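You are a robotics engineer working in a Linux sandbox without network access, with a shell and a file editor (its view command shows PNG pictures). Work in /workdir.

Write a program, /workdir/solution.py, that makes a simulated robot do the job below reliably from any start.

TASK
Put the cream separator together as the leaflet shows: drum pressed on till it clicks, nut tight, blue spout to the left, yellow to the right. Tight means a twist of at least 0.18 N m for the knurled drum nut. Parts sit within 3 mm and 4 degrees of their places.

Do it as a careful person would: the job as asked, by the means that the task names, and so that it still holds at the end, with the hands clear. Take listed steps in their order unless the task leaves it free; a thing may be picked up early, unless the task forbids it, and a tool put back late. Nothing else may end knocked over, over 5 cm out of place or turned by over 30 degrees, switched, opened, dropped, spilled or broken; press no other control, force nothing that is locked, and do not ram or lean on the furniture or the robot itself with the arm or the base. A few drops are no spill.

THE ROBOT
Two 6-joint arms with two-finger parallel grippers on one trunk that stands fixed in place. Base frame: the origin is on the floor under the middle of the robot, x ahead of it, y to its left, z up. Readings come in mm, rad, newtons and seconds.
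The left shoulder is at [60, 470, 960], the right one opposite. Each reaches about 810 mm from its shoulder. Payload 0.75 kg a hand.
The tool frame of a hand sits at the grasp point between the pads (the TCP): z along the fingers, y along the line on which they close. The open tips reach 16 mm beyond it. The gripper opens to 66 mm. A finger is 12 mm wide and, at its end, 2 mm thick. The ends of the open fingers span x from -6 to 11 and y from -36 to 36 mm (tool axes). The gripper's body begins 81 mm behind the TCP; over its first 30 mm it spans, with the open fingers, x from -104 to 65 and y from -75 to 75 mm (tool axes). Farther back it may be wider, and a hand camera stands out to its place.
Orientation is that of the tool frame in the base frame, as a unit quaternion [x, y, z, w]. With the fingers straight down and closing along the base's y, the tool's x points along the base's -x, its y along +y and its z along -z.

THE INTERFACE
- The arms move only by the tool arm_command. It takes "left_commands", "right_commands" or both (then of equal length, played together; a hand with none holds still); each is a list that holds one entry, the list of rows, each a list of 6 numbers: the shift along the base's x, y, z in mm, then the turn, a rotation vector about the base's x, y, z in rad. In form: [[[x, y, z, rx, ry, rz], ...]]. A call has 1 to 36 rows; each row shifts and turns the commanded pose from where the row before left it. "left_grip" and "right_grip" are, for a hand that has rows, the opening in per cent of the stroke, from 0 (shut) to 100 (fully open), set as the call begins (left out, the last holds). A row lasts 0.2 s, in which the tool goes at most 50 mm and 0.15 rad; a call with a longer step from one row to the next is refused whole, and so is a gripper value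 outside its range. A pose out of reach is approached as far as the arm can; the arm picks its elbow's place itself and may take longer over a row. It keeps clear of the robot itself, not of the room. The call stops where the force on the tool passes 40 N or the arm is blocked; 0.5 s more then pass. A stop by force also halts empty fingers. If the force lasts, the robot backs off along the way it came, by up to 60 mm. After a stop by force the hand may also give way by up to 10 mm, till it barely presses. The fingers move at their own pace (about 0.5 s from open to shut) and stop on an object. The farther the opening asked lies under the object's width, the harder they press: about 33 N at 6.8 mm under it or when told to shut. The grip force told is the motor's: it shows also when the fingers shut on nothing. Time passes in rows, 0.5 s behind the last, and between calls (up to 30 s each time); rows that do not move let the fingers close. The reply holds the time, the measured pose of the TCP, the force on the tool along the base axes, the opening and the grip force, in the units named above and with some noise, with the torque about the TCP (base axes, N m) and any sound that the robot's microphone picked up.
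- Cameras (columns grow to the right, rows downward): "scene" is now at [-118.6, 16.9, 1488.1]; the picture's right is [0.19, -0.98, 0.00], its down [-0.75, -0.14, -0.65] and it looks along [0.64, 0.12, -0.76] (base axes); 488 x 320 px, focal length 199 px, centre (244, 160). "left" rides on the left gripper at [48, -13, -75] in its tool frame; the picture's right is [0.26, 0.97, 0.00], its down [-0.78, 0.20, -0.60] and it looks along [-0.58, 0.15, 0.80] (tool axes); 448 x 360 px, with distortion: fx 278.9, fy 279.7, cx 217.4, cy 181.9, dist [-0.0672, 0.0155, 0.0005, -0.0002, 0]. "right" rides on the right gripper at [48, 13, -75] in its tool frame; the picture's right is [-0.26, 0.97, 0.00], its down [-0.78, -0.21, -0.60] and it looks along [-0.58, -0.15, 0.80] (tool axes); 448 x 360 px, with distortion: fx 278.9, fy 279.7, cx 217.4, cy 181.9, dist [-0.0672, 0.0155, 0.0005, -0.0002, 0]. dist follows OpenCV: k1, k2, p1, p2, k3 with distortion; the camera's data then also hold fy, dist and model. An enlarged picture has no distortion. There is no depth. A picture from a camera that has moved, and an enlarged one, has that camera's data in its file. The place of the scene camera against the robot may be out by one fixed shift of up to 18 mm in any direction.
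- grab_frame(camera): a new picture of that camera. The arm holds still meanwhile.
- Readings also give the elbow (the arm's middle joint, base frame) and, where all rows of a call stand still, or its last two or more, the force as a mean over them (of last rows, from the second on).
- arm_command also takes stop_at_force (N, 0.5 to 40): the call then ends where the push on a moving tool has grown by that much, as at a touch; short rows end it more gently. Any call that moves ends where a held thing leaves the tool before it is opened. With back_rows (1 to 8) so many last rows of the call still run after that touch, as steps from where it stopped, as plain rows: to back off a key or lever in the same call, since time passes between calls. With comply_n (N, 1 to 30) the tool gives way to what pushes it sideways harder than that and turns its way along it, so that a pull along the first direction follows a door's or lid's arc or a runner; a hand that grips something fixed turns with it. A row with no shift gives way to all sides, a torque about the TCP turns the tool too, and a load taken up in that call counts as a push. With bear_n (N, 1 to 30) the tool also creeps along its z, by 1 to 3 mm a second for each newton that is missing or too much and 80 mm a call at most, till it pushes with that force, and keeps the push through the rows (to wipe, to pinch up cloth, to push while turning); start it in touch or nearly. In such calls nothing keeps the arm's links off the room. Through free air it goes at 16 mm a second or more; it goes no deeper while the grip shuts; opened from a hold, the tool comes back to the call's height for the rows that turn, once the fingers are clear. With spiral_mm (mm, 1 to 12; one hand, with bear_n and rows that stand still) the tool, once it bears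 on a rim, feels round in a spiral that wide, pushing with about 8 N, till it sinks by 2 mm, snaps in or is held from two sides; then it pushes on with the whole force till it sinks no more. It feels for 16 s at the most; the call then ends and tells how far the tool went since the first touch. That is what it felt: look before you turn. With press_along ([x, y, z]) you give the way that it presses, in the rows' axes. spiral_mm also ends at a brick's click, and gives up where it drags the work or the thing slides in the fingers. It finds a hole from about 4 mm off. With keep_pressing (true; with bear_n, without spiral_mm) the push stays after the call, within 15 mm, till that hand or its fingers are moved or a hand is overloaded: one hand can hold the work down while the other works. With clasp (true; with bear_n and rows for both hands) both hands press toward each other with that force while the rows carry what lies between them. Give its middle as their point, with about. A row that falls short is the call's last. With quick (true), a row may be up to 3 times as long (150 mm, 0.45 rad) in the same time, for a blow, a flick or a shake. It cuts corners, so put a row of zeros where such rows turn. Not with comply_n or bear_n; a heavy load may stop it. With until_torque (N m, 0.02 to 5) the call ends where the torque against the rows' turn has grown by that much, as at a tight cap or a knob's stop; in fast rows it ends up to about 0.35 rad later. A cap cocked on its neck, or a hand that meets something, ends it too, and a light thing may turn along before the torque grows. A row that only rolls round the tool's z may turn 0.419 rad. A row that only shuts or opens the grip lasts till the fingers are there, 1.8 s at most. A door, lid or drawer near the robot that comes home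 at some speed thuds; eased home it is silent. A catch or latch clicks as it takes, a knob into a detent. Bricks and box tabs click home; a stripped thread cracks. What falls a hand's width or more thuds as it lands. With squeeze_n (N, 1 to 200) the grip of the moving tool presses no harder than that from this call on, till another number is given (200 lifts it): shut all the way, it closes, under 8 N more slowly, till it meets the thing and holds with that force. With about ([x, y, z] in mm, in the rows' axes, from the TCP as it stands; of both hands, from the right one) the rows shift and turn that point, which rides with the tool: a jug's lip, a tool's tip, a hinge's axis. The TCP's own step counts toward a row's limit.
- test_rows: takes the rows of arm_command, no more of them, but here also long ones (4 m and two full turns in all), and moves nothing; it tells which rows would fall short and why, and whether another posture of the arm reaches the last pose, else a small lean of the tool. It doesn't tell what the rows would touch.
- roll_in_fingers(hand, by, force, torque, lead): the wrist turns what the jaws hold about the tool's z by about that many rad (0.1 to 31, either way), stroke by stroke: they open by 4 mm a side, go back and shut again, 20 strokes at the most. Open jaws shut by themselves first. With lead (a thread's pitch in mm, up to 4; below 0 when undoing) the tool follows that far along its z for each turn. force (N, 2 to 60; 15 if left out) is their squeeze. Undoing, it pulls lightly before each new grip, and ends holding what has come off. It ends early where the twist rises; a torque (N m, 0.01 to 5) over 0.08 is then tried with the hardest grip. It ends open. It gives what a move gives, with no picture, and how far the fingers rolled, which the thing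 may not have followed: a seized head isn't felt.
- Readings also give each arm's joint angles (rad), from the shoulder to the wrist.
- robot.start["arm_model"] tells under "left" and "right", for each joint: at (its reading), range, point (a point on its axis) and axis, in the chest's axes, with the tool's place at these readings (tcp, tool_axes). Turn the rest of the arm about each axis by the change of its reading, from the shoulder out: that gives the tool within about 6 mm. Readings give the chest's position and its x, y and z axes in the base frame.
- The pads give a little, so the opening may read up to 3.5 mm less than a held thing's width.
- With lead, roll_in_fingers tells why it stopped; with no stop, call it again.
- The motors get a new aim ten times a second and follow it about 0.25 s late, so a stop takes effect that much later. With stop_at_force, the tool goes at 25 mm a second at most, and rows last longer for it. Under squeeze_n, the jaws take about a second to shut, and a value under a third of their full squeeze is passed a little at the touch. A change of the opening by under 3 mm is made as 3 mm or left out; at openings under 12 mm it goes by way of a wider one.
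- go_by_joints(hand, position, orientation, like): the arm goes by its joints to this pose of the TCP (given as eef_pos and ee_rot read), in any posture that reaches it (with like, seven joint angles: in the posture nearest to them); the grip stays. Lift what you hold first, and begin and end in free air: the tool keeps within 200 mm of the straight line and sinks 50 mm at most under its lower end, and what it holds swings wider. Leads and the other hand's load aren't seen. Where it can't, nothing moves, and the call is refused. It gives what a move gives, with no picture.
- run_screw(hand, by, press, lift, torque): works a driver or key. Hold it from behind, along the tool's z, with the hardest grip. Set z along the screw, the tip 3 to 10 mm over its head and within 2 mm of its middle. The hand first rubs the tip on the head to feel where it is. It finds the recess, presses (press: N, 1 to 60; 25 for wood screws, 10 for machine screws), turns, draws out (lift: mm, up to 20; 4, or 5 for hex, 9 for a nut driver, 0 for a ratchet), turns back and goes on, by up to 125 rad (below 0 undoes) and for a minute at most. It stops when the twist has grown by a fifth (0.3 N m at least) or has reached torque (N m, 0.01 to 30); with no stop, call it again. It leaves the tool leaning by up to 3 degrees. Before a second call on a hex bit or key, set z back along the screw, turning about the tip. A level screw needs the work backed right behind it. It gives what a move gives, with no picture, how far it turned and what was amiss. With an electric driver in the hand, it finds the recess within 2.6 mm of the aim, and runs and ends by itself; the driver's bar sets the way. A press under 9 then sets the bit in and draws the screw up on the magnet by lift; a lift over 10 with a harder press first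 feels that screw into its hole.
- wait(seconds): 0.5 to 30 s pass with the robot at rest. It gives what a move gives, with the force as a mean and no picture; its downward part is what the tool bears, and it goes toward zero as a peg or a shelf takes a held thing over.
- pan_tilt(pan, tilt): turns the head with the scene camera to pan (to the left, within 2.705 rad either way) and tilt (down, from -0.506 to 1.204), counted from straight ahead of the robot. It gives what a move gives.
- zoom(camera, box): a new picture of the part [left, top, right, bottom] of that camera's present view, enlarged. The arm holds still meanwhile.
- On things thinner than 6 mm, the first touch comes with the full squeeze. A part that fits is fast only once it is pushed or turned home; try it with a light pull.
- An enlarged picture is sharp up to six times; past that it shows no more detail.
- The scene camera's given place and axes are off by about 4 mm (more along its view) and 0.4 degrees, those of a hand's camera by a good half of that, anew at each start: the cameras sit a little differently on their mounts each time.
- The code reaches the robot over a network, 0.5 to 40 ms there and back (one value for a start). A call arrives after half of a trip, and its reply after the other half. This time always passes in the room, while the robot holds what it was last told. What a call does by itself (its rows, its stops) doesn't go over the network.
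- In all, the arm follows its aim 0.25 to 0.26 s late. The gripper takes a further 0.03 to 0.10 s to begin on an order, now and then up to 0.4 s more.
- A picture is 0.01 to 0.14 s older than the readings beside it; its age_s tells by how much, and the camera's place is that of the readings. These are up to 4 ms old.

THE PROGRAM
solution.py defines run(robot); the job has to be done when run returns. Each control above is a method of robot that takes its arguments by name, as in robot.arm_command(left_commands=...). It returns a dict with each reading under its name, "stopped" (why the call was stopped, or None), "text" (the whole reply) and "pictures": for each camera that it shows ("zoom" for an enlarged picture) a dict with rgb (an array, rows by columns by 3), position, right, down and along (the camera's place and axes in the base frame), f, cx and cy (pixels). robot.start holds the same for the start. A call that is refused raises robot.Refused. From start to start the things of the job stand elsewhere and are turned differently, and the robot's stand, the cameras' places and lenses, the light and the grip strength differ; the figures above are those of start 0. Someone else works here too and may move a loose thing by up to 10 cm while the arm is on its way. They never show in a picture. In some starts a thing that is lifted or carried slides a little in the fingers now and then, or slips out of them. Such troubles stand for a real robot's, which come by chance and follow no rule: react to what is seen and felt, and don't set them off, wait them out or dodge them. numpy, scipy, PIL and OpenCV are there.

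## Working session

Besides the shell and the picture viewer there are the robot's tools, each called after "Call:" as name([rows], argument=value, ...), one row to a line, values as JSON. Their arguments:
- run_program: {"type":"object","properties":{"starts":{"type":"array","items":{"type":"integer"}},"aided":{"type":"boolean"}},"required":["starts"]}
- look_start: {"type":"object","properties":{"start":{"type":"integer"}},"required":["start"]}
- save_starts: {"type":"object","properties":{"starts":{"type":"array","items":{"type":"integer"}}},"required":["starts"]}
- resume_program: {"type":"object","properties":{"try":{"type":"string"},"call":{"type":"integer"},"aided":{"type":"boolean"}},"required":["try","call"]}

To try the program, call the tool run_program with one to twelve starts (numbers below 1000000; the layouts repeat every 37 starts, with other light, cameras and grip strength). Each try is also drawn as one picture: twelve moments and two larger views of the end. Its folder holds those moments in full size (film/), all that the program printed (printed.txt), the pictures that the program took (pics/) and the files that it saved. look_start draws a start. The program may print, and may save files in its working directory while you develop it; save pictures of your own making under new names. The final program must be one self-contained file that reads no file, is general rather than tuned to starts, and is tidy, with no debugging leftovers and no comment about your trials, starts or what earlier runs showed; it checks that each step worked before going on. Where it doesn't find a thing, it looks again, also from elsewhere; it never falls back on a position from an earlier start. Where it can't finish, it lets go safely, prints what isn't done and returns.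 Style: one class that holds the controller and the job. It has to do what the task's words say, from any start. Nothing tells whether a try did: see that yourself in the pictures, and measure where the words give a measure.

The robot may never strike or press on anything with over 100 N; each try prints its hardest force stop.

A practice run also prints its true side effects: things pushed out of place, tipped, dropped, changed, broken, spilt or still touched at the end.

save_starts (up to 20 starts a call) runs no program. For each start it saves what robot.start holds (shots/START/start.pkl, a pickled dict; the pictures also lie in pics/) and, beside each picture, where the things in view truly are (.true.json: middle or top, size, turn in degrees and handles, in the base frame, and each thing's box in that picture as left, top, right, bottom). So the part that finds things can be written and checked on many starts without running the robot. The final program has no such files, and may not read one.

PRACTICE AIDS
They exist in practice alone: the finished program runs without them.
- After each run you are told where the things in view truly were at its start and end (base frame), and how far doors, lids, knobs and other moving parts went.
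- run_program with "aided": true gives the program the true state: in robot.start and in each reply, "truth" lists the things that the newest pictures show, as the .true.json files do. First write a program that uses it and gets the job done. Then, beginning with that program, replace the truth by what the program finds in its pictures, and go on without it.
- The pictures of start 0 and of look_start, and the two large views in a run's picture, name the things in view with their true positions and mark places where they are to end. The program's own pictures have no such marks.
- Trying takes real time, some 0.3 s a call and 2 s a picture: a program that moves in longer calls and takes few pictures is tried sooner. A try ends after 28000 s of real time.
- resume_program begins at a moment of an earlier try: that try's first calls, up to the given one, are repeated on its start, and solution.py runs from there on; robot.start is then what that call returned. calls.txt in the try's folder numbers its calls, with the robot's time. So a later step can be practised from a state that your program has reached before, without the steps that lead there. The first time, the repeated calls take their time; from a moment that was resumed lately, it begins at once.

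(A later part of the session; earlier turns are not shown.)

```bash
cd /workdir; cat -n src/k_job.py | sed -n 240,450p; cat dev.py; cat full.py; cat ev.sh; cat ed.py
```

```text
   240	                return True
   241	        self.forget(move.name)
   242	        return False
   243	
   244	    def put_on(self, name):
   245	        """Sets a part on the separator, by way of the board if it has to be taken anew."""
   246	        limit, failures, leeway = DIRECT, 0, OFF_AXIS.get(name, 2.0)
   247	        for _ in range(10):
   248	            self.take_stock()
   249	            move = self.plan(name, limit, whim=2.0 * failures) if name in self.anchor else None
   250	            if move is None and name in self.anchor and self.sits(name, 3.0):
   251	                return self.count_as_seated(name)
   252	            if move is None and self.search_for(name, self.overview()):
   253	                move = self.plan(name, limit)
   254	            if move is None:
   255	                raise Stuck(f"no hand can bring the {name} to its place" if name in self.anchor
   256	                            else f"the {name} was not found")
   257	            if not self.transfer(move):
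   258	                failures += 1
   259	            elif not move.final:
   260	                limit = move.cost + 5
   261	            elif self.sits(name, leeway):
   262	                return self.count_as_seated(name)
   263	            else:
   264	                leeway += 0.4
   265	        raise Stuck(f"the {name} could not be seated")
   266	
   267	    def free_stopper(self):
   268	        """Moves the stopper aside if the finished stack would bar the way to it."""
   269	        self.take_stock()
   270	        if "stopper" in self.anchor:
   271	            stack = [moved(self.seat(name), DENSE[name]) for name in list(SEATS)[len(self.seated):-1]]
   272	            late = self.plan("stopper", DIRECT, stack, stack)
   273	            if late is None or late.cost > DIRECT + 6:
   274	                early = self.plan("stopper", 0, (), stack)
   275	                if early and (late is None or early.cost + 6 < late.cost):
   276	                    self.transfer(early)
   277	
   278	    # ------------------------------------------------------------ the nut
   279	
   280	    def rim_holds(self, hand):
   281	        """Tool poses, in the motor's axes, that lay the open fingers on its rim; the best come first."""
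   282	        motor, terrain, found = self.pose("motor"), self.terrain(hand, without="motor"), []
   283	        points = self.hand_points(hand, STROKE)
   284	        for swing, tilt in itertools.product(np.radians(np.arange(-10, 61, 10)), np.radians(np.arange(40, 66, 5))):
   285	            tool = (about(2, bearing(hand, motor) - SIDE[hand] * swing) @ frame(RIM_PLACE) @ tool_pointing(0, tilt)
   286	                    @ frame(-FINGER_UNDERSIDE))
   287	            low, high = (self.solve(hand, raised(motor @ tool, rise)) for rise in (0, 30))
   288	            if max(strain(low), strain(high)) < np.inf and self.clearance(hand, low, points, terrain.narrow) > 4:
   289	                found.append((strain(low) - 2.5 * swing + 8 * (tilt - 0.95) ** 2, tool))
   290	        return [tool for _, tool in sorted(found, key=lambda entry: entry[0])]
   291	
   292	    def hold_down(self, hand):
   293	        """Presses the motor on to the board, so that it doesn't turn with the nut; tells whether that worked."""
   294	        for tool in self.rim_holds(hand)[:4]:
   295	            if self.travel(hand, self.solve(hand, raised(self.pose("motor") @ tool, 30)), STROKE):
   296	                self.look("motor", [hand], CREPT)
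   297	                self.settle(hand, raised(self.pose("motor") @ tool, 12), 1.2, 2.5)
   298	                for push in (HOLD_DOWN / 3, HOLD_DOWN):
   299	                    self.slide(hand, self.pose("motor") @ tool, 5.0, push=push, learn=False)
   300	                return True
   301	        return False
   302	
   303	    def widest_stroke(self, hands):
   304	        """The hand, the grip and the headings, clockwise, that turn the nut farthest in one go."""
   305	        seat, found = self.seat("nut"), []
   306	        terrains = {hand: self.terrain(hand, without="nut") for hand in hands}
   307	        for hand, kind in itertools.product(hands, grips_of("nut")[4:10]):
   308	            points, terrain = self.hand_points(hand, kind.opening)[::3], terrains[hand]
   309	            headings = bearing(hand, seat) + np.radians(np.arange(90, -91, -5))
   310	            low, high = (self.solve(hand, frame(seat[:3, 3] + rise * UP) @ about(2, headings) @ kind.tools[0])
   311	                         for rise in (0, 12))
   312	            good = [max(strain(a), strain(b)) < 4.5 and self.clearance(hand, a, points, terrain.narrow) > 0
   313	                    for a, b in zip(low, high)]
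   314	            runs = [[i for i, _ in run] for fine, run in itertools.groupby(enumerate(good), lambda e: e[1]) if fine]
   315	            found += [Record(name="nut", hand=hand, kind=kind, headings=headings[run]) for run in runs if len(run) > 6]
   316	        return max(found, key=lambda stroke: len(stroke.headings) - stroke.kind.cost, default=None)
   317	
   318	    def arc(self, stroke, rise=1.5):
   319	        """Joint angles that take a hand round the nut."""
   320	        place = frame(self.pose("nut")[:3, 3] + rise * UP)
   321	        return self.solve(stroke.hand, place @ about(2, stroke.headings) @ stroke.kind.tools[0])
   322	
   323	    def go_round(self, stroke, index):
   324	        """Takes the open hand round the nut to one of the stroke's headings."""
   325	        arc = self.arc(stroke)
   326	        here = np.argmin(norm(arc - self.q[stroke.hand], axis=1))
   327	        self.drive(stroke.hand, arc[np.linspace(here, index, abs(index - here) + 1).round().astype(int)])
   328	
   329	    def sight_nut(self, hand):
   330	        """Measures the nut and the drum under it; tells whether they were seen."""
   331	        self.loosen("motor", CREPT)
   332	        return any(self.look("nut", cameras, SCREWED, around=moved(self.pose("cover"), SPARSE["cover"]))
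   333	                   for cameras in ([hand], ["scene", *SIDE]))
   334	
   335	    def thread_left(self):
   336	        return self.pose("nut")[2, 3] - self.seat("nut")[2, 3]
   337	
   338	    def turn_nut(self, stroke, marks, squeeze, push):
   339	        """Grips the nut and turns it from one heading on to others; gives the most twist felt at them, or None."""
   340	        hand, felt = stroke.hand, []
   341	        self.go_round(stroke, marks[0])
   342	        if not self.sight_nut(hand):
   343	            return None
   344	        self.settle(hand, self.links(hand, self.arc(stroke)[marks[0]])[5], 1.2, 1.8)
   345	        self.grip(hand, 0, squeeze_n=squeeze)
   346	        for first, last in zip(marks, marks[1:]):
   347	            if not (self.holds(stroke)
   348	                    and self.drive(hand, self.arc(stroke, 0.0)[first + 1:last + 1], push=push, learn=False)):
   349	                felt = None
   350	                break
   351	            felt.append(self.now[hand + "_moment"][2])
   352	        self.grip(hand, stroke.kind.opening)
   353	        return felt and max(felt)
   354	
   355	    def screw_down(self, stroke):
   356	        """Runs the nut down with a light grip and, near its seat, tries a firm one; tells whether it is tight."""
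   357	        last, frictions = len(stroke.headings) - 1, []
   358	        marks = range(max(last // 2 - 3, 0), min(last // 2 + 3, last) + 1, 2)
   359	        for index in marks:
   360	            self.go_round(stroke, index)
   361	            frictions.append(self.now[stroke.hand + "_moment"][2])
   362	        descent = PITCH * np.ptp(stroke.headings) / (2 * PI)
   363	        for _ in range(int((1.3 * self.thread_left() + 2) / descent)):
   364	            if self.turn_nut(stroke, (0, last), LIGHT_GRIP, 0) is None:
   365	                break
   366	            if self.thread_left() < 2.6 and all(
   367	                    (self.turn_nut(stroke, marks, FIRM_GRIP, 2) or 0) - max(frictions[1:]) > TIGHT for _ in range(2)):
   368	                return True
   369	        return False
   370	
   371	    def tighten(self):
   372	        """Screws the nut tight with one hand while the other holds the motor down."""
   373	        for _ in range(10):
   374	            self.park_both()
   375	            self.take_stock()
   376	            self.look("nut", ["scene"], (0, 0, 2, 0, 0, 0))
   377	            stroke, tight = self.widest_stroke(SIDE), False
   378	            if stroke and self.hold_down(OTHER[stroke.hand]):
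   379	                stroke = self.widest_stroke([stroke.hand])
   380	            if stroke is None:
   381	                raise Stuck("no hand can turn the nut")
   382	            hand, middle = stroke.hand, len(stroke.headings) // 2
   383	            outside = self.way_out(stroke, self.links(hand, self.arc(stroke)[middle])[5])
   384	            if outside is not None and self.travel(hand, self.solve(hand, outside), stroke.kind.opening):
   385	                if self.sight_nut(hand) and self.slide(hand, self.links(hand, self.arc(stroke)[middle])[5]):
   386	                    tight = self.screw_down(stroke)
   387	                    self.go_round(stroke, middle)
   388	                self.withdraw(stroke)
   389	            if tight:
   390	                self.park_both()
   391	                return self.take_stock()
   392	        raise Stuck("the nut could not be made tight")
   393	
   394	    # ------------------------------------------------------------ the whole job
   395	
   396	    def inspect(self, leeway):
   397	        """Measures the outside of the stack from all sides; gives the parts that aren't well in their places."""
   398	        for hand, name in zip(SIDE, SPOUTS):
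   399	            self.watch(hand, name)
   400	        more = self.stack_pictures(["scene", *SIDE])
   401	        seen = {name: self.look(name, ["scene", *SIDE], RESTING, NUDGED, more=more) for name in (*WIDE, "stopper")}
   402	        return [name for name in seen if not (seen[name] and self.sits(name, leeway))]
   403	
   404	    def readjust(self, name, whim):
   405	        """Takes a part of the finished stack and moves it back, with those that ride on it."""
   406	        move = self.plan(name, np.inf, whim=whim)
   407	        if move:
   408	            riders = {rider: inv(self.pose(name)) @ self.pose(rider) for rider in STACK[STACK.index(name):]}
   409	            self.transfer(move)
   410	            pose = self.pose(name) if name in self.anchor else move.start
   411	            for rider, relative in riders.items():
   412	                self.count_as_seated(rider, pose @ relative)
   413	
   414	    def put_right(self):
   415	        """Moves back what has shifted or turned in the finished stack, from the bottom up."""
   416	        for attempt in range(7):
   417	            faulty = self.inspect(2.2 + 0.1 * attempt)
   418	            if not faulty or attempt == 6:
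   419	                break
   420	            self.readjust("bowl" if faulty[0] == "chamber" else faulty[0], attempt / 2)
   421	        for name in faulty:
   422	            if (self.misfit(name, self.seat(name)) > (3, 3, 4, 4)).any() or norm(self.off_axis(name)) > 3:
   423	                raise Stuck(f"the {name} has shifted from its place")
   424	
   425	    def run(self):
   426	        try:
   427	            self.survey()
   428	            for name in SEATS:
   429	                if name in ("drum", "blue spout"):
   430	                    self.free_stopper()
   431	                self.put_on(name)
   432	                if name == "nut":
   433	                    self.tighten()
   434	                    heading = self.motor_heading()
   435	                    self.facing = heading - np.clip(heading / 2, -0.03, 0.03)
   436	            self.put_right()
   437	            print("The separator is put together.")
   438	        except (Stuck, self.robot.Refused) as trouble:
   439	            print(f"Not done: {trouble}. Still loose: {', '.join(n for n in SEATS if n not in self.seated) or 'none'}.")
   440	            if self.move:
   441	                if self.move.name in self.held:
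   442	                    self.put_back(self.move)
   443	                self.release(self.move)
   444	        self.park_both()
   445	
   446	
   447	def run(robot):
   448	    Assembler(robot).run()
"""dev wrapper: logging, overlays, checkpoints"""
import sys,os,time,pickle,traceback; sys.path.insert(0,'/workdir')
import numpy as np,cv2
from PIL import Image
import sep
from sep import *
np.set_printoptions(precision=2,suppress=True,linewidth=220)
NAMES={'separator motor':'motor','separator drum':'drum','dividing cone':'cone','drum cover':'cover','knurled drum nut':'nut','skim milk spout':'blue spout','cream spout':'yellow spout','float chamber':'chamber','milk float':'float','separator bowl':'bowl','milk stopper':'stopper','dairy board':'board'}
LOG=open('log.txt','w') if os.path.basename(os.getcwd())!='workdir' else sys.stdout
def log(*a): print(*a,file=LOG,flush=True)
class Spy:
    def __init__(s,robot,n=0): s.r=robot; s.n=n; s.start=robot.start; s.Refused=robot.Refused; s.truth={}; s.rec=[]; s.note(robot.start)
    def note(s,r):
        for t in r.get('truth') or []:
            if t['name'] in NAMES: s.truth[NAMES[t['name']]]=t
    def __getattr__(s,k):
        f=getattr(s.r,k)
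        def g(**kw):
            s.n+=1; t=time.time(); r=f(**kw); s.note(r); r['real']=time.time()-t
            s.rec.append((s.n,k,kw,{a:b for a,b in r.items() if a not in('pictures','truth','arm_model')}))
            extra=[l for l in r['text'].split('\n') if not l.startswith(('t:','left_','right_','chest','head')) and 'joints allow' not in l and not l.startswith('stops so far')] if k not in('zoom','grab_frame') else []
            if r.get('stopped') or extra: log(f'   !{s.n} {k}',r.get('stopped'),' | '.join(extra)[:300])
            return r
        return g
def ov(a,pic,views):
    im=pic.rgb.copy(); sc=1 if im.shape[1]>600 else 2
    im=cv2.resize(im,None,fx=sc,fy=sc,interpolation=cv2.INTER_CUBIC)
    for v in views:
        if v.pic is pic:
            for p in (a.traced(v,a.state)[0]+.5)*sc-.5: cv2.circle(im,tuple(np.round(p*16).astype(int)),14,(0,255,0) if v.quality>MATCHED else (255,0,0),-1,cv2.LINE_AA,4)
    return im
def fmt(u): return '[%.1f %.1f %.1f|%.1f %.1f %.1f]'%(*u[:3],*np.degrees(u[3:]))
class Dev(Assembler):
    quiet=0; shots=0
    def rel(s,n):
        P=s.pose(n); M=s.pose('motor'); a=P[:3,2]
        return '(%.1f %.1f %.1f tilt %.1f %.1f%s)'%(*(P-M)[:3,3],np.degrees(np.arcsin(a[0])),np.degrees(np.arcsin(a[1])),'' if n in ROUND else ' yaw %.1f'%np.degrees(np.arctan2(P[1,0],P[0,0])))
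    def err(s,n):
        T=s.robot.truth
        if n not in T or 'motor' not in T: return ''
        L=SKINS[n]; c=moved(s.pose(n),(L.max(0)+L.min(0))/2); o=np.array([*T['motor']['centre'][:2],758])-s.pose('motor')[:3,3]
        return 'err%s tt%s'%((c+o-T[n]['centre']).round(1),T[n]['tilt'])
    def match(s,pics,name):
        pre=pickle.dumps(s.pack()); s._v=[]; q=super().match(pics,name); n=s.robot.n; tag=f'{n:04d}'
        while os.path.exists(f'ov/{tag}.pkl'): tag+='b'
        os.makedirs('ov',exist_ok=True); pickle.dump((pre,[{**{k:getattr(p,k) for k in('camera','given','rgb','bend','focal','centre')}} for p in pics],name),open(f'ov/{tag}.pkl','wb'))
        for p in pics: Image.fromarray(ov(s,p,s._v)).save(f'ov/{tag}_{p.camera}.jpg',quality=88)
        log(f' {tag} match {name} q'+'/'.join('%.2f'%x for x in q),' '.join(p.camera[0].upper()+':'+','.join(f'{v.name[:3]}{v.quality*100:.0f}'+(f'/{len(v.points)}' if v.name==name else '') for v in s._v if v.pic is p and (v.name==name or v.quality<.5)) for p in pics),s.rel(name) if name in s.anchor else '',s.err(name) if name in s.anchor else '')
        return q
    def fit(s,pics,names):
        s._v=super().fit(pics,names); return s._v
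    def find(s,name,*a,**k):
        t=time.time(); e=super().find(name,*a,**k); log(f' {s.robot.n} find {name} {e:.1f} {time.time()-t:.0f}s',s.rel(name) if e and 'motor' in s.anchor else '',s.err(name) if e and 'motor' in s.anchor else ''); return e
    def drive(s,hand,path,*a,**k):
        r=super().drive(hand,path,*a,**k); want=s.links(hand,path[-1])[5]; T=s.tool(hand)
        log(f'  {s.robot.n} drive {hand[0]} {len(path)}{"" if r else " FAILED"} miss',fmt(np.r_[(T-want)[:3,3],untwist(T@inv(want))[3:]]),'F',np.round(s.now[hand+'_contact_force']).astype(int),'w%.1f'%s.now[hand+'_gripper_width'],k or ''); return r
    def grip(s,hand,opening,**k):
        w=super().grip(hand,opening,**k); log(f'  {s.robot.n} grip {hand[0]} {opening:.0f} -> {w} f{s.now[hand+"_grasp_force"]}'); return w
    def route(s,*a,**k):
        t=time.time(); r=super().route(*a,**k)
        if r is None or time.time()-t>2: log('  route',a[0],r is not None,'%.1fs'%(time.time()-t))
        return r
    def plan(s,name,*a,**k):
        t=time.time(); m=super().plan(name,*a,**k)
        if m is None: log('PLAN',name,None)
        else:
            T=s.pose(name)@m.tool if name in s.anchor else m.tool; G=m.goal@m.hold; f=lambda T:np.degrees(np.arccos(-T[2,2]))
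            log(f'PLAN {name} {m.hand} w{m.kind.width:.0f} tilt {f(T):.0f}->{f(G):.0f} final {m.final} cost {m.cost:.1f} {time.time()-t:.1f}s')
        return m
    def transfer(s,m):
        s.checkpoint(m.name[:3]+str(s.robot.n)); r=super().transfer(m); log('TRANSFER',m.name,r,s.misfit(m.name,s.rest(m.name)) if m.name in s.anchor and m.final else ''); tr(s,m.name); return r
    def motor_heading(s):
        r=super().motor_heading(); log('HEADING %.1f'%np.degrees(r)); tr(s,'nut'); return r
    def turn_nut(s,st,*a):
        r=super().turn_nut(st,*a); T=s.robot.truth
        o=OTHER[st.hand]; log('STROKE',a,r,'h%.1f'%(s.pose('nut')-s.pose('motor'))[2,3],*([f"rel {(T['nut']['yaw']-T['motor']['yaw'])%360:.0f} z{T['nut']['centre'][2]:.0f} motor {T['motor']['centre'][:2]} {T['motor']['yaw']:.0f}"] if 'nut' in T and 'motor' in T else []),'helper',np.round(s.now[o+'_contact_force']).astype(int),(s.tool(o)-s.pose('motor'))[:3,3].round(1)); return r
    def inspect(s,l):
        r=super().inspect(l); log('INSPECT',r); est(s); return r
    def put_right(s): s.checkpoint('right'); return super().put_right()
    def tighten(s): s.checkpoint('tighten'); return super().tighten()
    def astray(s,p):
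        r=super().astray(p)
        if r: log(f' {s.robot.n} ASTRAY',r,[(v.name[:3],round(v.quality,2),len(v.points)) for v in s._v if v.name in r]); os.makedirs('ov',exist_ok=True); Image.fromarray(ov(s,p,s._v)).save(f'ov/{s.robot.n:04d}_astray.jpg',quality=85)
        return r
    def pack(s): return {k:v for k,v in vars(s).items() if k not in('robot','_v','plain')}
    def checkpoint(s,tag):
        s.read(s.robot.wait(seconds=0.5)); log(f'CHECKPOINT {tag} call {s.robot.n}')
        pickle.dump((s.pack(),s.plain,s.robot.n,s.robot.truth),open(f'ck_{tag}.pkl','wb'))
def _wrap(k):
    def f(s,*a,**kw):
        r=getattr(Assembler,k)(s,*a,**kw)
        if not r or k in('press',): log(f' {s.robot.n} {k.upper()}',r)
        return r
    setattr(Dev,k,f)
for k in('hold_down','approach','take','lift','finish','bring','align','lower','press','insert','put_back','search_for','watch','travel','settle'): _wrap(k)
def start(robot,cls=Dev,resume=None):
    if resume is None: return cls(Spy(robot))
    d,plain,n,truth=pickle.load(open(resume,'rb')); a=cls.__new__(cls); vars(a).update(d); a.plain=plain; a.robot=Spy(robot,n); a.robot.truth={**truth,**a.robot.truth}; a.read(robot.start); return a
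def guarded(a,f):
    t=time.time()
    try: f(a)
    except Exception: log(traceback.format_exc()); print('CRASH',traceback.format_exc()[-400:])
    pickle.dump(a.robot.rec,open('rec.pkl','wb')); R=a.robot.rec; T=[e[3]['t'] for e in R if 't' in e[3]] or [0]; log('END calls',a.robot.n,'real %.0fs sim %.0fs cpu %.0fs'%(time.time()-t,T[-1]-T[0],time.process_time()),{k:(sum(e[1]==k for e in R),round(sum(e[3]['real'] for e in R if e[1]==k))) for k in {e[1] for e in R}})
def tr(a,n):
    T=a.robot.truth
    if n not in T or 'motor' not in T: return
    M=np.array([*T['motor']['centre'][:2],758]); t=T[n]; L=SKINS[n]
    P=frame(t['centre'],(0,0,np.radians(t['yaw'])))@frame(-(L.max(0)+L.min(0))/2)
    log('TRUE',n,(P[:3,3]-M).round(1),'yaw',t['yaw'],'tilt',t['tilt'],'foot',np.array(t['foot_top_z'])-758,'motor',T['motor']['centre'],T['motor']['yaw'])

def est(a):
    ns=[n for n in STACK if n in a.seated]; T=a.robot.truth
    log('EST',*[f"{n[:3]}{a.off_axis(n).round(1)}"+('' if n in ROUND else '%.1f'%np.degrees(np.arctan2(*a.pose(n)[1::-1,0]))) for n in ns])
    if 'motor' in T: log('TRU',*[f"{n[:3]}{np.subtract(T[n]['centre'],T['motor']['centre'])[:2]-(0,{'blue spout':40,'yellow spout':-33}.get(n,0))}{T[n]['yaw']:.0f}/{T[n]['centre'][2]:.0f}" for n in ns if n in T],'motor',T['motor']['centre'][:2],T['motor']['yaw'])
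import sys; sys.path.insert(0,'/workdir')
from dev import *
def run(robot): guarded(start(robot),lambda a:a.run())
#!/bin/bash
# events of a run folder
grep -v -E "^  [0-9]+ (drive . [0-9]+ miss|grip)|^ [0-9]+b* match|CHECKPOINT|^STROKE|^TRUE|find .*err|None stops so far" /workdir/runs/$1/log.txt | cut -c1-${2:-150}
import glob
def sub(a,b,fn=None):
    hits=[f for f in ([fn] if fn else sorted(glob.glob('/workdir/src/*.py'))) if a in open(f).read()]
    assert len(hits)==1,(hits,a[:80]); s=open(hits[0]).read(); assert s.count(a)==1,(s.count(a),a[:80]); open(hits[0],'w').write(s.replace(a,b))
```

```bash
cd /workdir; ./ev.sh 041_start66 170 | tail -60
```

```text
 10 find leaflet 5.2 8s (228.3 -240.5 -7.3 tilt 30.0 -4.3 yaw -8.4) 
PLAN stopper left w44 tilt 35->35 final False cost 10.8 1.9s
PLAN drum right w14 tilt 8->8 final True cost 0.1 0.1s
   !75 arm_command None heard: snap
 75 PRESS True
TRANSFER drum True [0.27 0.32 0.14 0.  ]
PLAN cone right w22 tilt 15->15 final True cost 0.2 0.0s
TRANSFER cone True [0.39 0.22 0.58 0.  ]
PLAN cover right w35 tilt 8->8 final True cost 0.4 0.0s
TRANSFER cover True [0.44 0.52 0.11 0.  ]
PLAN nut right w29 tilt 8->8 final True cost 0.2 0.0s
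TRANSFER nut True [0.26 0.39 0.27 0.  ]
HEADING 0.1
PLAN stopper left w44 tilt 35->35 final False cost 10.5 1.5s
PLAN blue spout right w3 tilt 0->0 final True cost 0.6 0.0s
TRANSFER blue spout True [0.4  0.22 0.11 0.02]
PLAN yellow spout right w3 tilt 0->0 final True cost 1.0 0.1s
TRANSFER yellow spout True [0.55 0.31 0.26 0.05]
PLAN chamber right w3 tilt 15->15 final True cost 0.1 0.0s
TRANSFER chamber True [0.27 0.87 0.07 0.  ]
PLAN float left w43 tilt 45->45 final True cost 2.2 0.1s
TRANSFER float True [0.52 0.08 0.25 0.  ]
PLAN bowl left w4 tilt 45->45 final True cost 2.1 0.1s
   !658 arm_command stopped in row 6 (left hand): the held thing left the tool; the commanded pose is now the measured one stopped in row 6 (left hand): the held thing le
  658 drive l 32 FAILED miss [42.1 246.6 -82.8|-0.2 1.0 -43.3] F [ 0  0 -4] w0.0 
 658 TRAVEL False
 658 BRING False
TRANSFER bowl False 
 671 ASTRAY ['bowl'] []
 678 ASTRAY ['bowl'] []
PLAN bowl left w4 tilt 45->45 final True cost 2.2 0.1s
TRANSFER bowl True [0.74 0.16 0.02 0.  ]
PLAN stopper left w44 tilt 65->65 final True cost 6.9 0.3s
 738 APPROACH False
TRANSFER stopper False [206.38 216.53   0.21   0.  ]
PLAN stopper left w44 tilt 69->70 final True cost 8.1 0.4s
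 768 SETTLE False
 773 SETTLE False
 778 SETTLE False
 783 ALIGN False
 783 INSERT False
 786 PUT_BACK None
TRANSFER stopper False 
 797 ASTRAY ['stopper'] []
 805 ASTRAY ['stopper'] []
PLAN stopper None
PLAN stopper None
END calls 814 real 1999s sim 947s cpu 90s {'arm_command': (377, 1662), 'grab_frame': (65, 31), 'pan_tilt': (1, 1), 'zoom': (358, 154), 'wait': (13, 12)}
```

```bash
cd /workdir; grep -n "PLAN stopper" runs/041_start65/log.txt | tail -3; awk '/PLAN bowl/{f=1} f' runs/041_start65/log.txt | grep -v "None stops" | cut -c1-230 | sed -n 1,150p
```

```text
737:PLAN stopper left w44 tilt 40->40 final False cost 15.1 2.0s
765:PLAN stopper right w44 tilt 55->55 final True cost 2.6 0.3s
856:PLAN stopper right w44 tilt 58->60 final True cost 2.2 0.4s
PLAN bowl left w4 tilt 0->0 final False cost 8.7 0.4s
CHECKPOINT bow816 call 817
  818 drive r 3 miss [1.2 -0.5 0.8|-0.2 0.0 0.3] F [3 0 2] w57.2 
  819 grip l 30 -> 30.0 f0.0
  820 drive l 3 miss [2.2 2.8 0.4|0.1 0.2 0.0] F [-6  5  0] w30.0 
 0821 match bowl q0.80 L:bow80/200 (14.4 298.4 0.4 tilt -0.1 -0.1) err[-1.6  0.3  0.4] tt0
  822 drive l 4 miss [0.7 0.4 0.5|0.2 0.2 0.3] F [0 0 2] w30.0 
 0823 match bowl q0.81 L:bow81/180 (14.3 298.5 0.3 tilt -0.2 -0.0) err[-1.9  0.5  0.3] tt0
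  824 drive l 3 miss [-0.1 0.9 0.8|0.0 -0.2 0.2] F [ 0 -1  1] w30.0 
 0825 match bowl q0.82 L:bow82/168 (14.1 298.5 0.4 tilt -0.3 -0.1) err[-2.1  0.4  0.4] tt0
  826 drive l 1 miss [-0.1 0.6 -0.1|0.0 0.1 0.1] F [-7  4  0] w30.0 
  827 grip l 0 -> 2.3 f30.6
  828 drive l 2 miss [-2.3 0.8 -8.8|0.5 0.8 -0.1] F [ 1 -1 -6] w2.3 
 0829 match bowl q0.85 L:bow85/109 (14.1 294.5 3.2 tilt 1.2 0.0) err[-2.  -0.5  0.2] tt2
  830 drive l 16 miss [0.4 -1.1 -0.0|0.2 0.4 0.0] F [-4  8 -2] w2.1 
 0832 match bowl q0.50 S:bow85/84 L:bow23/108 (-167.6 119.8 12.6 tilt 1.0 -1.2) err[-2.9 -0.1  3.6] tt2
 0832b match bowl q0.88 S:bow87/86 L:bow88/114 (-166.3 120.4 9.6 tilt 1.3 -1.4) err[-1.4  0.3  0.5] tt2
  833 drive l 1 miss [1.1 0.8 -3.6|0.2 0.2 0.3] F [ 5 -9 -4] w2.1 
  834 drive l 1 miss [0.6 0.4 -3.2|0.1 0.2 0.1] F [ 5 -8 -5] w2.1 
  835 drive l 1 miss [-0.2 1.1 -2.0|0.5 0.4 0.2] F [ 4 -7 -6] w2.1 
 0837 match bowl q0.87 S:bow90/87 L:bow85/114 (-167.0 121.8 11.7 tilt 0.5 -0.3) err[-1.6 -0.5  0.7] tt1
  838 drive l 2 miss [0.1 0.3 1.8|-0.0 0.3 0.1] F [0 0 0] w2.1 {'push': 2, 'learn': False}
 0840 match bowl q0.87 S:bow90/86 L:bow85/113 (-166.9 120.7 1.5 tilt 0.3 -0.2) err[-1.8 -0.4  0.5] tt1
  841 grip l 30 -> 30.0 f0.1
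  842 drive l 6 miss [1.2 -1.0 3.8|-0.4 -0.1 -0.4] F [ 0  0 -3] w30.0 
 0844 match bowl q0.86 S:bow84/143 L:bow87/204 (-167.0 120.8 0.2 tilt -0.3 -0.0) err[-1.2 -0.2  0.2] tt0
TRANSFER bowl True 
TRUE bowl [-166.  121.    0.] yaw -101.0 tilt 0 foot [ 0. 84.] motor [565.0, -75.0, 820.0] -90.0
PLAN bowl right w4 tilt 30->30 final True cost 0.7 0.1s
CHECKPOINT bow850 call 851
  852 drive l 3 miss [-3.0 -3.7 -3.6|0.2 -0.4 -0.5] F [2 0 1] w30.0 
  853 grip r 30 -> 30.0 f0.0
  854 drive r 6 miss [0.1 -1.2 1.4|-0.1 -0.1 -0.3] F [1 0 2] w30.0 
 0855 match bowl q0.83 R:bow83/111 (-166.5 120.1 -0.8 tilt -0.2 0.0) err[-0.7 -0.9 -0.8] tt0
  856 drive r 4 miss [0.8 0.3 1.2|0.2 0.0 -0.1] F [-4 -4  2] w30.0 
 0857 match bowl q0.80 R:bow80/108 (-166.3 120.3 -1.0 tilt -0.2 -0.0) err[-0.5 -0.7 -1. ] tt0
  858 drive r 3 miss [0.3 0.2 -0.4|0.0 0.1 -0.3] F [-4 -5  1] w30.0 
 0859 match bowl q0.75 R:hol41,bow75/116 (-166.3 120.1 -0.9 tilt -0.1 0.1) err[-0.3 -0.8 -0.9] tt0
  860 grip r 0 -> 3.0 f30.9
  861 drive r 2 miss [-1.5 -3.0 -10.3|-1.2 0.6 0.4] F [ 0  0 -6] w3.0 
 0862 match bowl q0.77 R:bow77/90 (-163.4 118.5 1.5 tilt 0.3 1.4) err[-0.1 -0.4 -0.5] tt1
  863 drive r 33 miss [0.6 -1.6 -7.0|-0.6 0.7 0.4] F [10  8  1] w3.0 
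  864 grip l 66 -> 65.9 f0.2
  865 drive l 3 miss [-1.1 2.9 4.1|0.1 -0.5 0.4] F [-7  5 -2] w65.9 
  866 drive r 1 miss [0.1 -0.4 -2.6|-0.5 0.4 0.5] F [9 6 1] w3.0 
  867 drive r 1 miss [-0.0 0.3 -2.3|-0.1 0.3 0.1] F [10  6  0] w3.0 
  868 drive r 1 miss [-0.0 0.3 -2.1|-0.1 0.3 0.1] F [ 6  4 -3] w3.0 
 0873 match bowl q0.75 S:bow80/340 L:bow66/193 R:bow74/90 S:bow82/253 L:bow68/181 (-1.2 1.0 208.9 tilt 0.3 0.5) err[ 0.  -0.7 -0.1] tt1
  874 drive r 1 miss [-0.4 0.5 -3.0|-0.2 0.5 0.1] F [10  7 -1] w3.0 
  875 drive r 1 miss [-0.0 -0.2 -2.5|-0.3 0.4 0.1] F [ 6  5 -1] w3.0 
  876 drive r 1 miss [0.2 0.6 -2.1|-0.1 0.2 0.1] F [10  6  0] w3.0 
 0881 match bowl q0.75 S:bow78/340 L:bow67/191 R:bow77/89 S:bow81/254 L:bow69/180 (-0.6 0.3 208.9 tilt 0.1 0.1) err[ 0.5 -0.6 -0.1] tt0
  882 drive r 2 miss [0.1 -0.1 -0.1|0.0 -0.1 -0.3] F [5 4 6] w3.0 {'push': 2, 'learn': False}
 0887 match bowl q0.71 S:bow75/321 L:bow59/153 R:bow66/91 S:bow80/249 L:bow64/145 (1.4 0.1 200.2 tilt -0.2 -0.3) err[ 0.3 -0.2 -0.8] tt1
  888 drive r 1 miss [0.6 -0.0 -0.4|0.3 -0.4 -0.4] F [2 1 0] w3.0 {'learn': False}
  889 drive r 1 miss [0.6 0.2 -0.2|0.4 -0.2 -0.2] F [-2 -1 -2] w3.0 
  890 drive r 1 miss [0.2 0.1 -0.1|0.2 -0.3 -0.2] F [-5 -4 -4] w3.0 
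  891 grip r 30 -> 30.0 f0.1
  892 drive r 6 miss [-0.4 0.3 6.9|0.4 -0.7 -0.1] F [ 2  0 -2] w30.0 
 0897 match bowl q0.76 S:bow79/372 L:bow63/169 R:bow81/111 S:bow84/282 L:bow68/160 (-0.3 -0.0 199.9 tilt -0.0 0.0) err[-0.3  0.  -0.1] tt0
TRANSFER bowl True [0.1  0.09 0.04 0.  ]
TRUE bowl [  0.   0. 200.] yaw -142.0 tilt 0 foot [200. 284.] motor [565.0, -75.0, 820.0] -90.0
PLAN stopper left w44 tilt 40->40 final False cost 15.1 2.0s
CHECKPOINT sto903 call 904
  905 drive r 3 miss [-0.1 0.0 2.7|-0.2 -0.8 0.1] F [2 2 1] w30.0 
  906 drive l 3 miss [0.3 0.5 4.3|-0.3 -0.1 -0.0] F [-2  1  2] w65.9 
 0907 match stopper q0.70/0.65 L:sto70/37,sto65/96 (13.0 136.0 -0.3 tilt -0.0 0.2 yaw 43.8) err[-1.   0.2 -0.2] tt0
  908 drive l 5 miss [2.4 2.1 2.3|0.1 -0.5 0.3] F [-6  5  0] w65.9 
 0909 match stopper q0.79/0.66 L:sto79/44,sto66/102 (12.9 136.2 -0.1 tilt 0.1 0.2 yaw 43.9) err[-1.   0.4 -0. ] tt0
  910 drive l 3 miss [0.5 0.4 2.7|0.2 -0.3 0.2] F [-8  5  1] w65.9 
 0911 match stopper q0.76/0.63 L:sto76/49,sto63/104 (12.7 136.5 -0.0 tilt 0.3 0.3 yaw 44.0) err[-1.1  0.7  0.1] tt0
  912 drive l 1 miss [-0.0 -1.3 2.9|-0.3 -0.5 -0.1] F [-3  1  3] w65.9 
  913 drive l 1 miss [0.7 -0.6 0.1|-0.2 -0.2 -0.1] F [-6  2  1] w65.9 
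  914 drive l 1 miss [-0.6 0.9 -1.4|0.2 0.4 0.1] F [ 2 -1 -2] w65.9 
  915 drive l 1 miss [1.0 -0.0 0.3|-0.1 -0.3 -0.2] F [ 4 -2 -1] w65.9 
  916 grip l 0 -> 44.3 f30.8
  917 drive l 18 miss [-0.4 -0.8 -5.5|0.2 0.6 0.1] F [-5  4 -2] w44.3 
 0918 match stopper q0.88/0.78 L:mot23,blu20,cha44,bow31,sto88/50,sto78/69 (9.8 136.9 139.0 tilt 1.7 0.2 yaw 44.1) err[0.3 1.1 0.1] tt2
  919 drive l 16 miss [1.0 0.1 1.2|0.2 -0.0 0.2] F [-3  7  1] w43.3 
  920 grip r 66 -> 65.9 f0.0
  921 drive r 3 miss [1.0 0.3 2.9|0.3 -0.5 -0.4] F [0 0 2] w65.9 
 0924 match stopper q0.71/0.31 S:sto73/21 L:sto78/48,sto28/61 R:sto67/115,sto35/48 (-189.2 -31.4 15.0 tilt -0.5 0.0 yaw 39.9) err[-0.7  0.6  0.1] tt1
 0924b match stopper q0.62/0.77 S:sto75/22 L:sto59/47,sto81/58 R:hol41,sto62/114,sto71/51 (-189.2 -31.2 14.9 tilt -0.6 -0.5 yaw 31.8) err[-0.7  0.3 -0. ] tt1
  925 drive l 4 miss [0.5 1.1 0.5|0.3 0.4 0.2] F [0 4 6] w43.3 {'push': 4, 'learn': False}
 0928 match stopper q0.73/0.75 S:sto82/13 L:sto80/49,sto81/64 R:hol35,sto69/124,sto67/50 (-191.8 -27.5 0.1 tilt 0.6 -1.0 yaw 40.1) err[-0.3 -0.4  0.2] tt1
  929 grip l 64 -> 64.2 f0.0
  930 drive l 6 miss [2.4 1.4 -1.2|0.0 0.2 0.1] F [ 3 -6 -2] w64.2 
 0933 match stopper q0.71/0.63 S:sto73/44,sto67/12 L:sto81/58,sto58/96 R:hol45,sto65/125,sto68/84 (-191.8 -27.6 -0.3 tilt -0.1 0.3 yaw 39.7) err[-0.8 -0.4 -0.2] tt0
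TRANSFER stopper True 
TRUE stopper [-191.   -27.    -0.1] yaw -141.0 tilt 0 foot [  0. 104.] motor [565.0, -75.0, 820.0] -90.0
PLAN stopper right w44 tilt 55->55 final True cost 2.6 0.3s
CHECKPOINT sto939 call 940
  941 drive l 3 miss [-2.2 -2.7 -3.9|-0.3 -0.3 -0.7] F [ 3 -1  2] w64.2 
  942 drive r 12 miss [-0.8 -0.6 2.8|0.3 0.3 -0.1] F [1 1 2] w65.9 
 0943 match stopper q0.92/0.68 R:sto92/28,sto68/78 (-192.3 -27.6 -0.3 tilt -0.2 0.3 yaw 39.7) err[-1.5 -0.4 -0.2] tt0
  944 drive r 5 miss [-0.2 -0.5 -0.2|0.1 0.3 -0.4] F [ 3  8 -2] w65.9 
 0945 match stopper q0.94/0.48 R:sto94/31,sto48/84 (-192.6 -27.2 -0.3 tilt -0.3 0.3 yaw 39.7) err[-1.9  0.1 -0.2] tt0
 0945b match stopper q0.88/0.74 R:sto88/31,sto74/82 (-194.5 -25.0 -1.2 tilt 1.6 -2.1 yaw 36.4) err[-2.   0.1 -1.2] tt0
  946 drive r 3 miss [0.2 -0.4 -0.1|-0.0 0.0 0.1] F [ 3  8 -3] w65.9 
 0947 match stopper q0.94/0.80 R:sto94/31,sto80/78 (-194.3 -23.7 -1.3 tilt 1.8 -2.7 yaw 39.3) err[-1.6  0.9 -1.3] tt0
  948 drive r 1 miss [-0.3 0.3 0.2|0.3 0.1 -0.3] F [ 3  8 -3] w65.9 
  949 grip r 0 -> 42.9 f30.9
  950 drive r 2 miss [-0.3 -0.4 -0.8|0.1 -0.1 -0.3] F [ 0  0 -2] w42.9 
 0951 match stopper q0.94/0.79 R:sto94/32,sto79/46 (-194.2 -23.5 12.7 tilt 2.1 -3.2 yaw 39.3) err[-1.3  1.7 -1.3] tt0
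  952 drive r 28 miss [-1.2 -1.0 3.6|-0.3 -0.1 -0.3] F [-7 -7 -4] w42.9 
  953 drive l 3 miss [-2.5 0.6 -0.1|0.1 -0.0 0.2] F [-7  5 -2] w64.2 
  954 drive r 2 miss [-0.5 -0.2 0.4|-0.1 0.0 0.1] F [ 8 10  3] w42.9 
 0959 match stopper q0.63/0.80 S:yel19,cha48,bow27,sto27/17 L:boa12,bow16,sto63/95,sto82/9 R:bow34,sto88/31,sto79/47 S:blu21,yel33,bow29,sto27/9 L:mot34,cha33,bow24,sto67/45 (4.9 -1.7 233.3 tilt -2.8 0.1 yaw 90.2) err[ 1.3 -0.6  0
  960 drive r 1 miss [-0.8 -0.0 1.3|0.1 -0.0 -0.1] F [-7 -8 -4] w42.9 
  961 drive r 1 miss [-0.3 0.1 -0.4|-0.1 -0.2 0.0] F [ 0 -1  0] w42.9 
 0966 match stopper q0.69/0.82 S:yel19,cha48,bow30,sto59/28 L:bow3,sto66/97 R:bow16,sto84/31,sto82/46 S:blu20,yel34,bow33,sto64/12 L:mot40,cha50,bow5,sto73/45 (-1.6 -0.1 230.6 tilt -0.3 0.1 yaw 90.0) err[ 1.2 -1.  -0.3] tt1
  967 drive r 3 miss [-0.1 -0.1 9.9|0.3 -1.1 0.2] F [ 0  1 12] w42.9 {'push': 4, 'learn': False}
 0972 match stopper q0.79/0.83 S:blu27,yel49,yel22,bow32,sto40/9 L:bow3,sto78/66 R:bow16,sto90/32,sto83/46 S:blu21,yel40,bow40 L:mot40,bow8,sto79/30 (-3.0 0.8 218.6 tilt 0.2 -0.4 yaw 90.2) err[ 1.2 -0.5 -0.3] tt1
  973 drive r 2 miss [-0.4 -1.0 9.8|0.3 -0.6 -0.2] F [ 0  0 16] w42.9 {'push': 12, 'learn': False}
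 0978 match stopper q0.78/0.87 S:blu26,yel37,yel24,cha49,bow34,sto39/8 L:bow2,sto79/66 R:bow13,sto92/32,sto87/45 S:blu19,yel43,bow38 L:mot44,bow6,sto74/31 (-3.1 1.0 218.6 tilt 0.4 -0.4 yaw 89.9) err[ 1.2 -0.4 -0.3] tt0
  979 drive r 2 miss [-0.1 -1.8 7.0|0.4 -0.2 -0.4] F [ 2  2 20] w42.9 {'push': 18, 'learn': False}
 0984 match stopper q0.85/0.87 S:blu23,yel24,cha48,bow31 L:bow3,sto82/59 R:bow18,sto93/32,sto87/44 S:blu21,yel46,bow40 L:mot38,bow6,sto82/26 (-2.5 1.2 215.2 tilt 0.4 -0.5 yaw 89.7) err[ 0.9 -1.2 -0.7] tt0
  985 drive r 2 miss [0.3 -2.5 5.1|0.4 0.0 -0.7] F [-1  0 21] w42.9 {'push': 24, 'learn': False}
 0990 match stopper q0.87/0.89 S:blu23,yel22,bow30 L:bow3,sto84/55 R:bow17,sto92/32,sto89/44 S:blu23,yel38,bow47 L:mot38,bow7,sto87/26 (-2.3 1.1 213.7 tilt 0.4 -0.4 yaw 89.4) err[ 1.1 -0.3 -0.2] tt0
  991 drive r 2 miss [2.4 -4.4 1.2|-0.3 0.1 -0.8] F [ 4  4 27] w42.9 {'push': 30, 'learn': False}
 0996 match stopper q0.89/0.90 S:blu22,yel32,bow40 L:bow3,sto84/48 R:bow17,sto94/32,sto90/44 S:blu21,yel46 L:mot37,bow19,sto91/23 (-2.5 0.8 210.0 tilt 0.2 0.2 yaw 89.3) err[ 0.6 -0.   0.1] tt0
  997 drive r 2 miss [4.5 -6.4 1.6|-0.2 0.0 -0.9] F [ 4  2 27] w42.9 {'push': 36, 'learn': False}
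 1002 match stopper q0.88/0.90 S:blu24,yel34,bow38 L:bow6,sto84/54 R:bow16,sto94/32,sto90/44 S:blu20 L:mot38,bow27,sto88/25 (-2.8 0.8 210.0 tilt -0.1 0.2 yaw 89.2) err[ 1.1 -0.   0.1] tt1
 1002 PRESS True
  1003 drive r 1 miss [1.9 -1.5 -0.4|-0.1 -0.3 -0.2] F [7 7 2] w42.9 {'learn': False}
  1004 drive r 1 miss [-2.1 2.1 0.7|-0.1 -0.1 0.0] F [-8 -7 -2] w42.9 
  1005 drive r 1 miss [-1.3 1.8 0.7|-0.1 0.1 0.3] F [4 7 1] w42.9 
  1006 drive r 1 miss [-1.0 1.7 0.7|0.0 0.0 0.2] F [4 5 0] w42.9 
  1007 drive r 1 miss [-0.6 1.7 0.6|0.1 -0.1 0.3] F [4 6 2] w42.9 
  1008 drive r 1 miss [-0.5 1.1 0.9|0.1 -0.1 0.0] F [2 2 1] w42.9 
  1009 drive r 1 miss [-0.5 0.9 0.8|0.1 -0.1 0.0] F [4 7 1] w42.9 
 1014 match stopper q0.88/0.89 S:blu27,yel33,bow46 L:bow4,sto81/54 R:bow12,sto95/32,sto89/44 S:blu23 L:mot41,bow17,sto91/25 (-1.5 2.5 210.1 tilt -0.0 -0.2 yaw 90.1) err[0.5 0.3 0.2] tt1
  1015 drive r 1 miss [-1.0 0.7 1.0|0.2 -0.0 0.0] F [-5 -4 -2] w42.9 
  1016 drive r 1 miss [-0.9 0.5 0.7|0.2 -0.2 0.1] F [-4 -4 -1] w42.9 
  1017 drive r 1 miss [-0.6 0.7 0.6|0.1 0.1 0.1] F [-7 -6 -2] w42.9 
  1018 drive r 1 miss [-0.6 0.6 0.6|0.1 0.1 0.1] F [0 3 2] w42.9 
 1023 match stopper q0.88/0.89 S:blu26,yel31,bow48 L:bow4,sto85/54 R:bow13,sto95/32,sto89/44 S:blu24 L:mot47,bow13,sto87/25 (-0.6 2.0 210.3 tilt -0.1 -0.1 yaw 90.1) err[ 0.3 -0.1  0.4] tt1
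  1024 drive r 1 miss [-2.4 3.6 1.3|0.2 -0.1 0.4] F [-7 -6 -1] w42.9 
  1025 drive r 1 miss [-1.9 3.4 1.2|0.2 -0.1 0.4] F [0 3 4] w42.9 
  1026 drive r 1 miss [-1.7 3.2 1.1|0.1 -0.5 0.4] F [0 3 4] w42.9 
  1027 drive r 1 miss [-1.2 2.3 1.5|0.2 -0.1 0.2] F [-7 -4 -2] w42.9 
  1028 drive r 1 miss [-1.3 2.3 1.3|0.3 -0.1 0.3] F [5 9 2] w42.9 
  1029 drive r 1 miss [-0.8 2.3 1.1|0.1 -0.6 0.2] F [2 7 8] w42.9 
 1029 SETTLE False
 1034 match stopper q0.88/0.91 S:blu28,yel38,yel34,bow37 L:bow12,sto86/60 R:bow12,sto95/32,sto91/45 S:blu27 L:bow16,sto85/26 (2.9 0.3 210.5 tilt 0.4 -0.1 yaw 90.2) err[ 0.2 -0.8 -0.4] tt0
  1035 drive r 1 miss [-1.4 2.7 1.1|0.7 -0.1 0.3] F [ 6 10  4] w42.9 
  1036 drive r 1 miss [-1.4 2.7 1.3|0.6 -0.1 0.4] F [-3  0  1] w42.9 
  1037 drive r 1 miss [-1.3 2.7 1.3|0.6 -0.1 0.4] F [-5  1  2] w42.9 
  1038 drive r 1 miss [-1.2 2.9 1.3|0.3 0.0 0.2] F [-6 -1  0] w42.9 
  1039 drive r 1 miss [-1.9 2.0 1.3|0.3 0.1 -0.0] F [4 9 2] w42.9 
```

```bash
cd /workdir; ls runs/041_start65/ov | grep -E "^0(897|933|959|966)"; cat t27.py; cat mont.py; OMP_NUM_THREADS=1 python t27.py 041_start65 890 1000
```

```text
0897.pkl
0897_left.jpg
0897_right.jpg
0897_scene.jpg
0933.pkl
0933_left.jpg
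0933_right.jpg
0933_scene.jpg
0959.pkl
0959_left.jpg
0959_right.jpg
0959_scene.jpg
0966.pkl
0966_left.jpg
0966_right.jpg
0966_scene.jpg
from t25 import *
import glob
run,lo,hi=sys.argv[1],int(sys.argv[2]),int(sys.argv[3])
for f in sorted(glob.glob(f'runs/{run}/ov/*.pkl')):
    n=os.path.basename(f)[:-4]
    if n.isdigit() and lo<=int(n)<=hi:
        a=load(f); ns=[k for k in STACK if k in a.seated]
        print('before',n,*[f"{k[:3]}{a.off_axis(k).round(1)}"+('' if k in ROUND else '%.1f'%np.degrees(yaw(a.pose(k)))) for k in ns],'motor',a.pose('motor')[:2,3].round(1))
import sys
from PIL import Image, ImageDraw
# usage: mont.py out cols scale files...
out=sys.argv[1]; cols=int(sys.argv[2]); sc=float(sys.argv[3]); fs=sys.argv[4:]
ims=[Image.open(f).convert('RGB') for f in fs]
ims=[im.resize((int(im.width*sc),int(im.height*sc)),Image.LANCZOS) for im in ims]
w=max(i.width for i in ims); h=max(i.height for i in ims)
rows=(len(ims)+cols-1)//cols
M=Image.new('RGB',(w*cols,h*rows))
d=ImageDraw.Draw(M)
for k,im in enumerate(ims):
    M.paste(im,((k%cols)*w,(k//cols)*h)); d.text(((k%cols)*w+2,(k//cols)*h+2),'/'.join(fs[k].split('/')[-1:]),fill=(255,255,0))
M.save(out)
before 0897 blu[0.3 0.3]179.5 yel[0.1 0.2]-0.0 cha[-0.4 -0.3] flo[-0.2  0.2] motor [559.8 -73.3]
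before 0907 blu[0.2 0.3]179.5 yel[0.1 0.1]-0.0 cha[-0.5 -0.2] flo[-0.2  0.3] bow[-0.2 -0.2] motor [559.8 -73.3]
before 0909 blu[0.2 0.3]179.5 yel[0.1 0.1]-0.0 cha[-0.5 -0.2] flo[-0.2  0.3] bow[-0.2 -0.2] motor [559.8 -73.3]
before 0911 blu[0.2 0.3]179.5 yel[0.1 0.2]-0.0 cha[-0.5 -0.2] flo[-0.2  0.3] bow[-0.2 -0.2] motor [559.8 -73.3]
before 0918 blu[0.2 0.3]179.5 yel[0.1 0.2]-0.0 cha[-0.5 -0.2] flo[-0.2  0.3] bow[-0.2 -0.2] motor [559.8 -73.3]
before 0924 blu[0.2 0.3]179.5 yel[0.1 0.2]-0.0 cha[-0.5 -0.2] flo[-0.2  0.3] bow[-0.2 -0.2] motor [559.8 -73.3]
before 0928 blu[0.2 0.3]179.5 yel[0.  0.2]-0.0 cha[-0.5 -0.2] flo[-0.2  0.3] bow[-0.2 -0.1] motor [559.8 -73.3]
before 0933 blu[0.2 0.3]179.5 yel[0.  0.2]-0.0 cha[-0.5 -0.2] flo[-0.2  0.3] bow[-0.2 -0.1] motor [559.8 -73.3]
before 0943 blu[0.1 0.3]179.5 yel[-0.   0.1]-0.0 cha[-0.6 -0.2] flo[-0.3  0.3] bow[-0.3 -0.2] motor [559.9 -73.3]
before 0945 blu[0.1 0.3]179.5 yel[-0.   0.1]-0.0 cha[-0.6 -0.2] flo[-0.3  0.3] bow[-0.2 -0.1] motor [559.9 -73.3]
before 0947 blu[0.1 0.3]179.5 yel[-0.   0.1]-0.0 cha[-0.6 -0.2] flo[-0.3  0.3] bow[-0.2 -0.1] motor [559.9 -73.3]
before 0951 blu[0.1 0.3]179.5 yel[-0.   0.1]-0.0 cha[-0.6 -0.2] flo[-0.3  0.3] bow[-0.2 -0.1] motor [559.9 -73.3]
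before 0959 blu[0.1 0.3]179.5 yel[-0.   0.1]-0.0 cha[-0.6 -0.2] flo[-0.3  0.3] bow[-0.2 -0.1] motor [559.9 -73.3]
before 0966 blu[-0.   0.1]179.5 yel[-0.6  0.1]-0.0 cha[-2.   0.1] flo[-1.7  0.6] bow[-1.6  0.2] motor [559.8 -73.3]
before 0972 blu[ 0.2 -0.2]179.5 yel[-0.2  0.1]-0.0 cha[-2.3  0.3] flo[-2.   0.8] bow[-1.9  0.4] motor [559.8 -73.3]
before 0978 blu[ 0.4 -0.2]179.5 yel[0.1 0.2]0.1 cha[-2.2  1.1] flo[-1.9  1.7] bow[-1.9  1.2] motor [559.9 -73.2]
before 0984 blu[ 0.1 -0.2]179.5 yel[-0.1  0.2]0.1 cha[-2.4  1.4] flo[-2.1  1.9] bow[-2.1  1.5] motor [560.1 -73.2]
before 0990 blu[ 0.3 -0.4]179.5 yel[-0.1 -0.3]0.4 cha[-2.3  1.3] flo[-2.   1.8] bow[-1.9  1.4] motor [560.  -73.2]
before 0996 blu[ 0.3 -0.6]179.6 yel[ 0.2 -0.5]0.4 cha[-2.1  1.3] flo[-3.   2.8] bow[-4.2  3.4] motor [560.  -73.2]
```

```bash
cd /workdir; python mont.py v/a.png 3 0.6 runs/041_start65/ov/0897_{scene,left,right}.jpg runs/041_start65/ov/0959_{scene,left,right}.jpg; grep -n -E "^(EST|TRU |INSPECT)" runs/041_start65/log.txt | cut -c1-200
```

```text
926:INSPECT ['blue spout', 'yellow spout']
927:EST blu[ 0.6 -1. ]163.8 yel[-0.3 -1.9]-15.5 cha[-0.5 -0.5] flo[-0.4  0.8] bow[-1.1  1. ] sto[-1.5  0.7]90.0
928:TRU blu[12. -2.]163/886 yel[-9.  0.]-15/912 cha[0. 0.]-51/943 flo[-2.  0.]-85/949 bow[-1.  1.]-161/1000 sto[-1.  1.]-90/1018 motor [565.0, -75.0] -90.0
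966:INSPECT ['bowl', 'stopper']
967:EST blu[-0.2 -0.1]179.6 yel[-0.9 -0.7]0.8 cha[-1.5  0.5] flo[-1.6  1.9] bow[-2.4  1.9] sto[-2.2  1.6]105.9
968:TRU blu[0. 1.]180/886 yel[0. 0.]1/912 cha[-1.  1.]-35/943 flo[-3.  1.]-68/949 bow[-2.  2.]-145/1000 sto[-2.  2.]-74/1018 motor [565.0, -75.0] -90.0
1004:INSPECT []
1005:EST blu[-0.2 -0.1]179.6 yel[-0.3 -0.3]0.7 cha[-0.3  1.1] flo[0.  1.9] bow[-0.8  1.4] sto[-0.5  1.1]106.5
1006:TRU blu[0. 1.]180/886 yel[1. 0.]1/912 cha[0. 1.]-35/943 flo[-1.  1.]-68/949 bow[0. 2.]-144/1000 sto[0. 2.]-74/1018 motor [565.0, -75.0] -90.0
```

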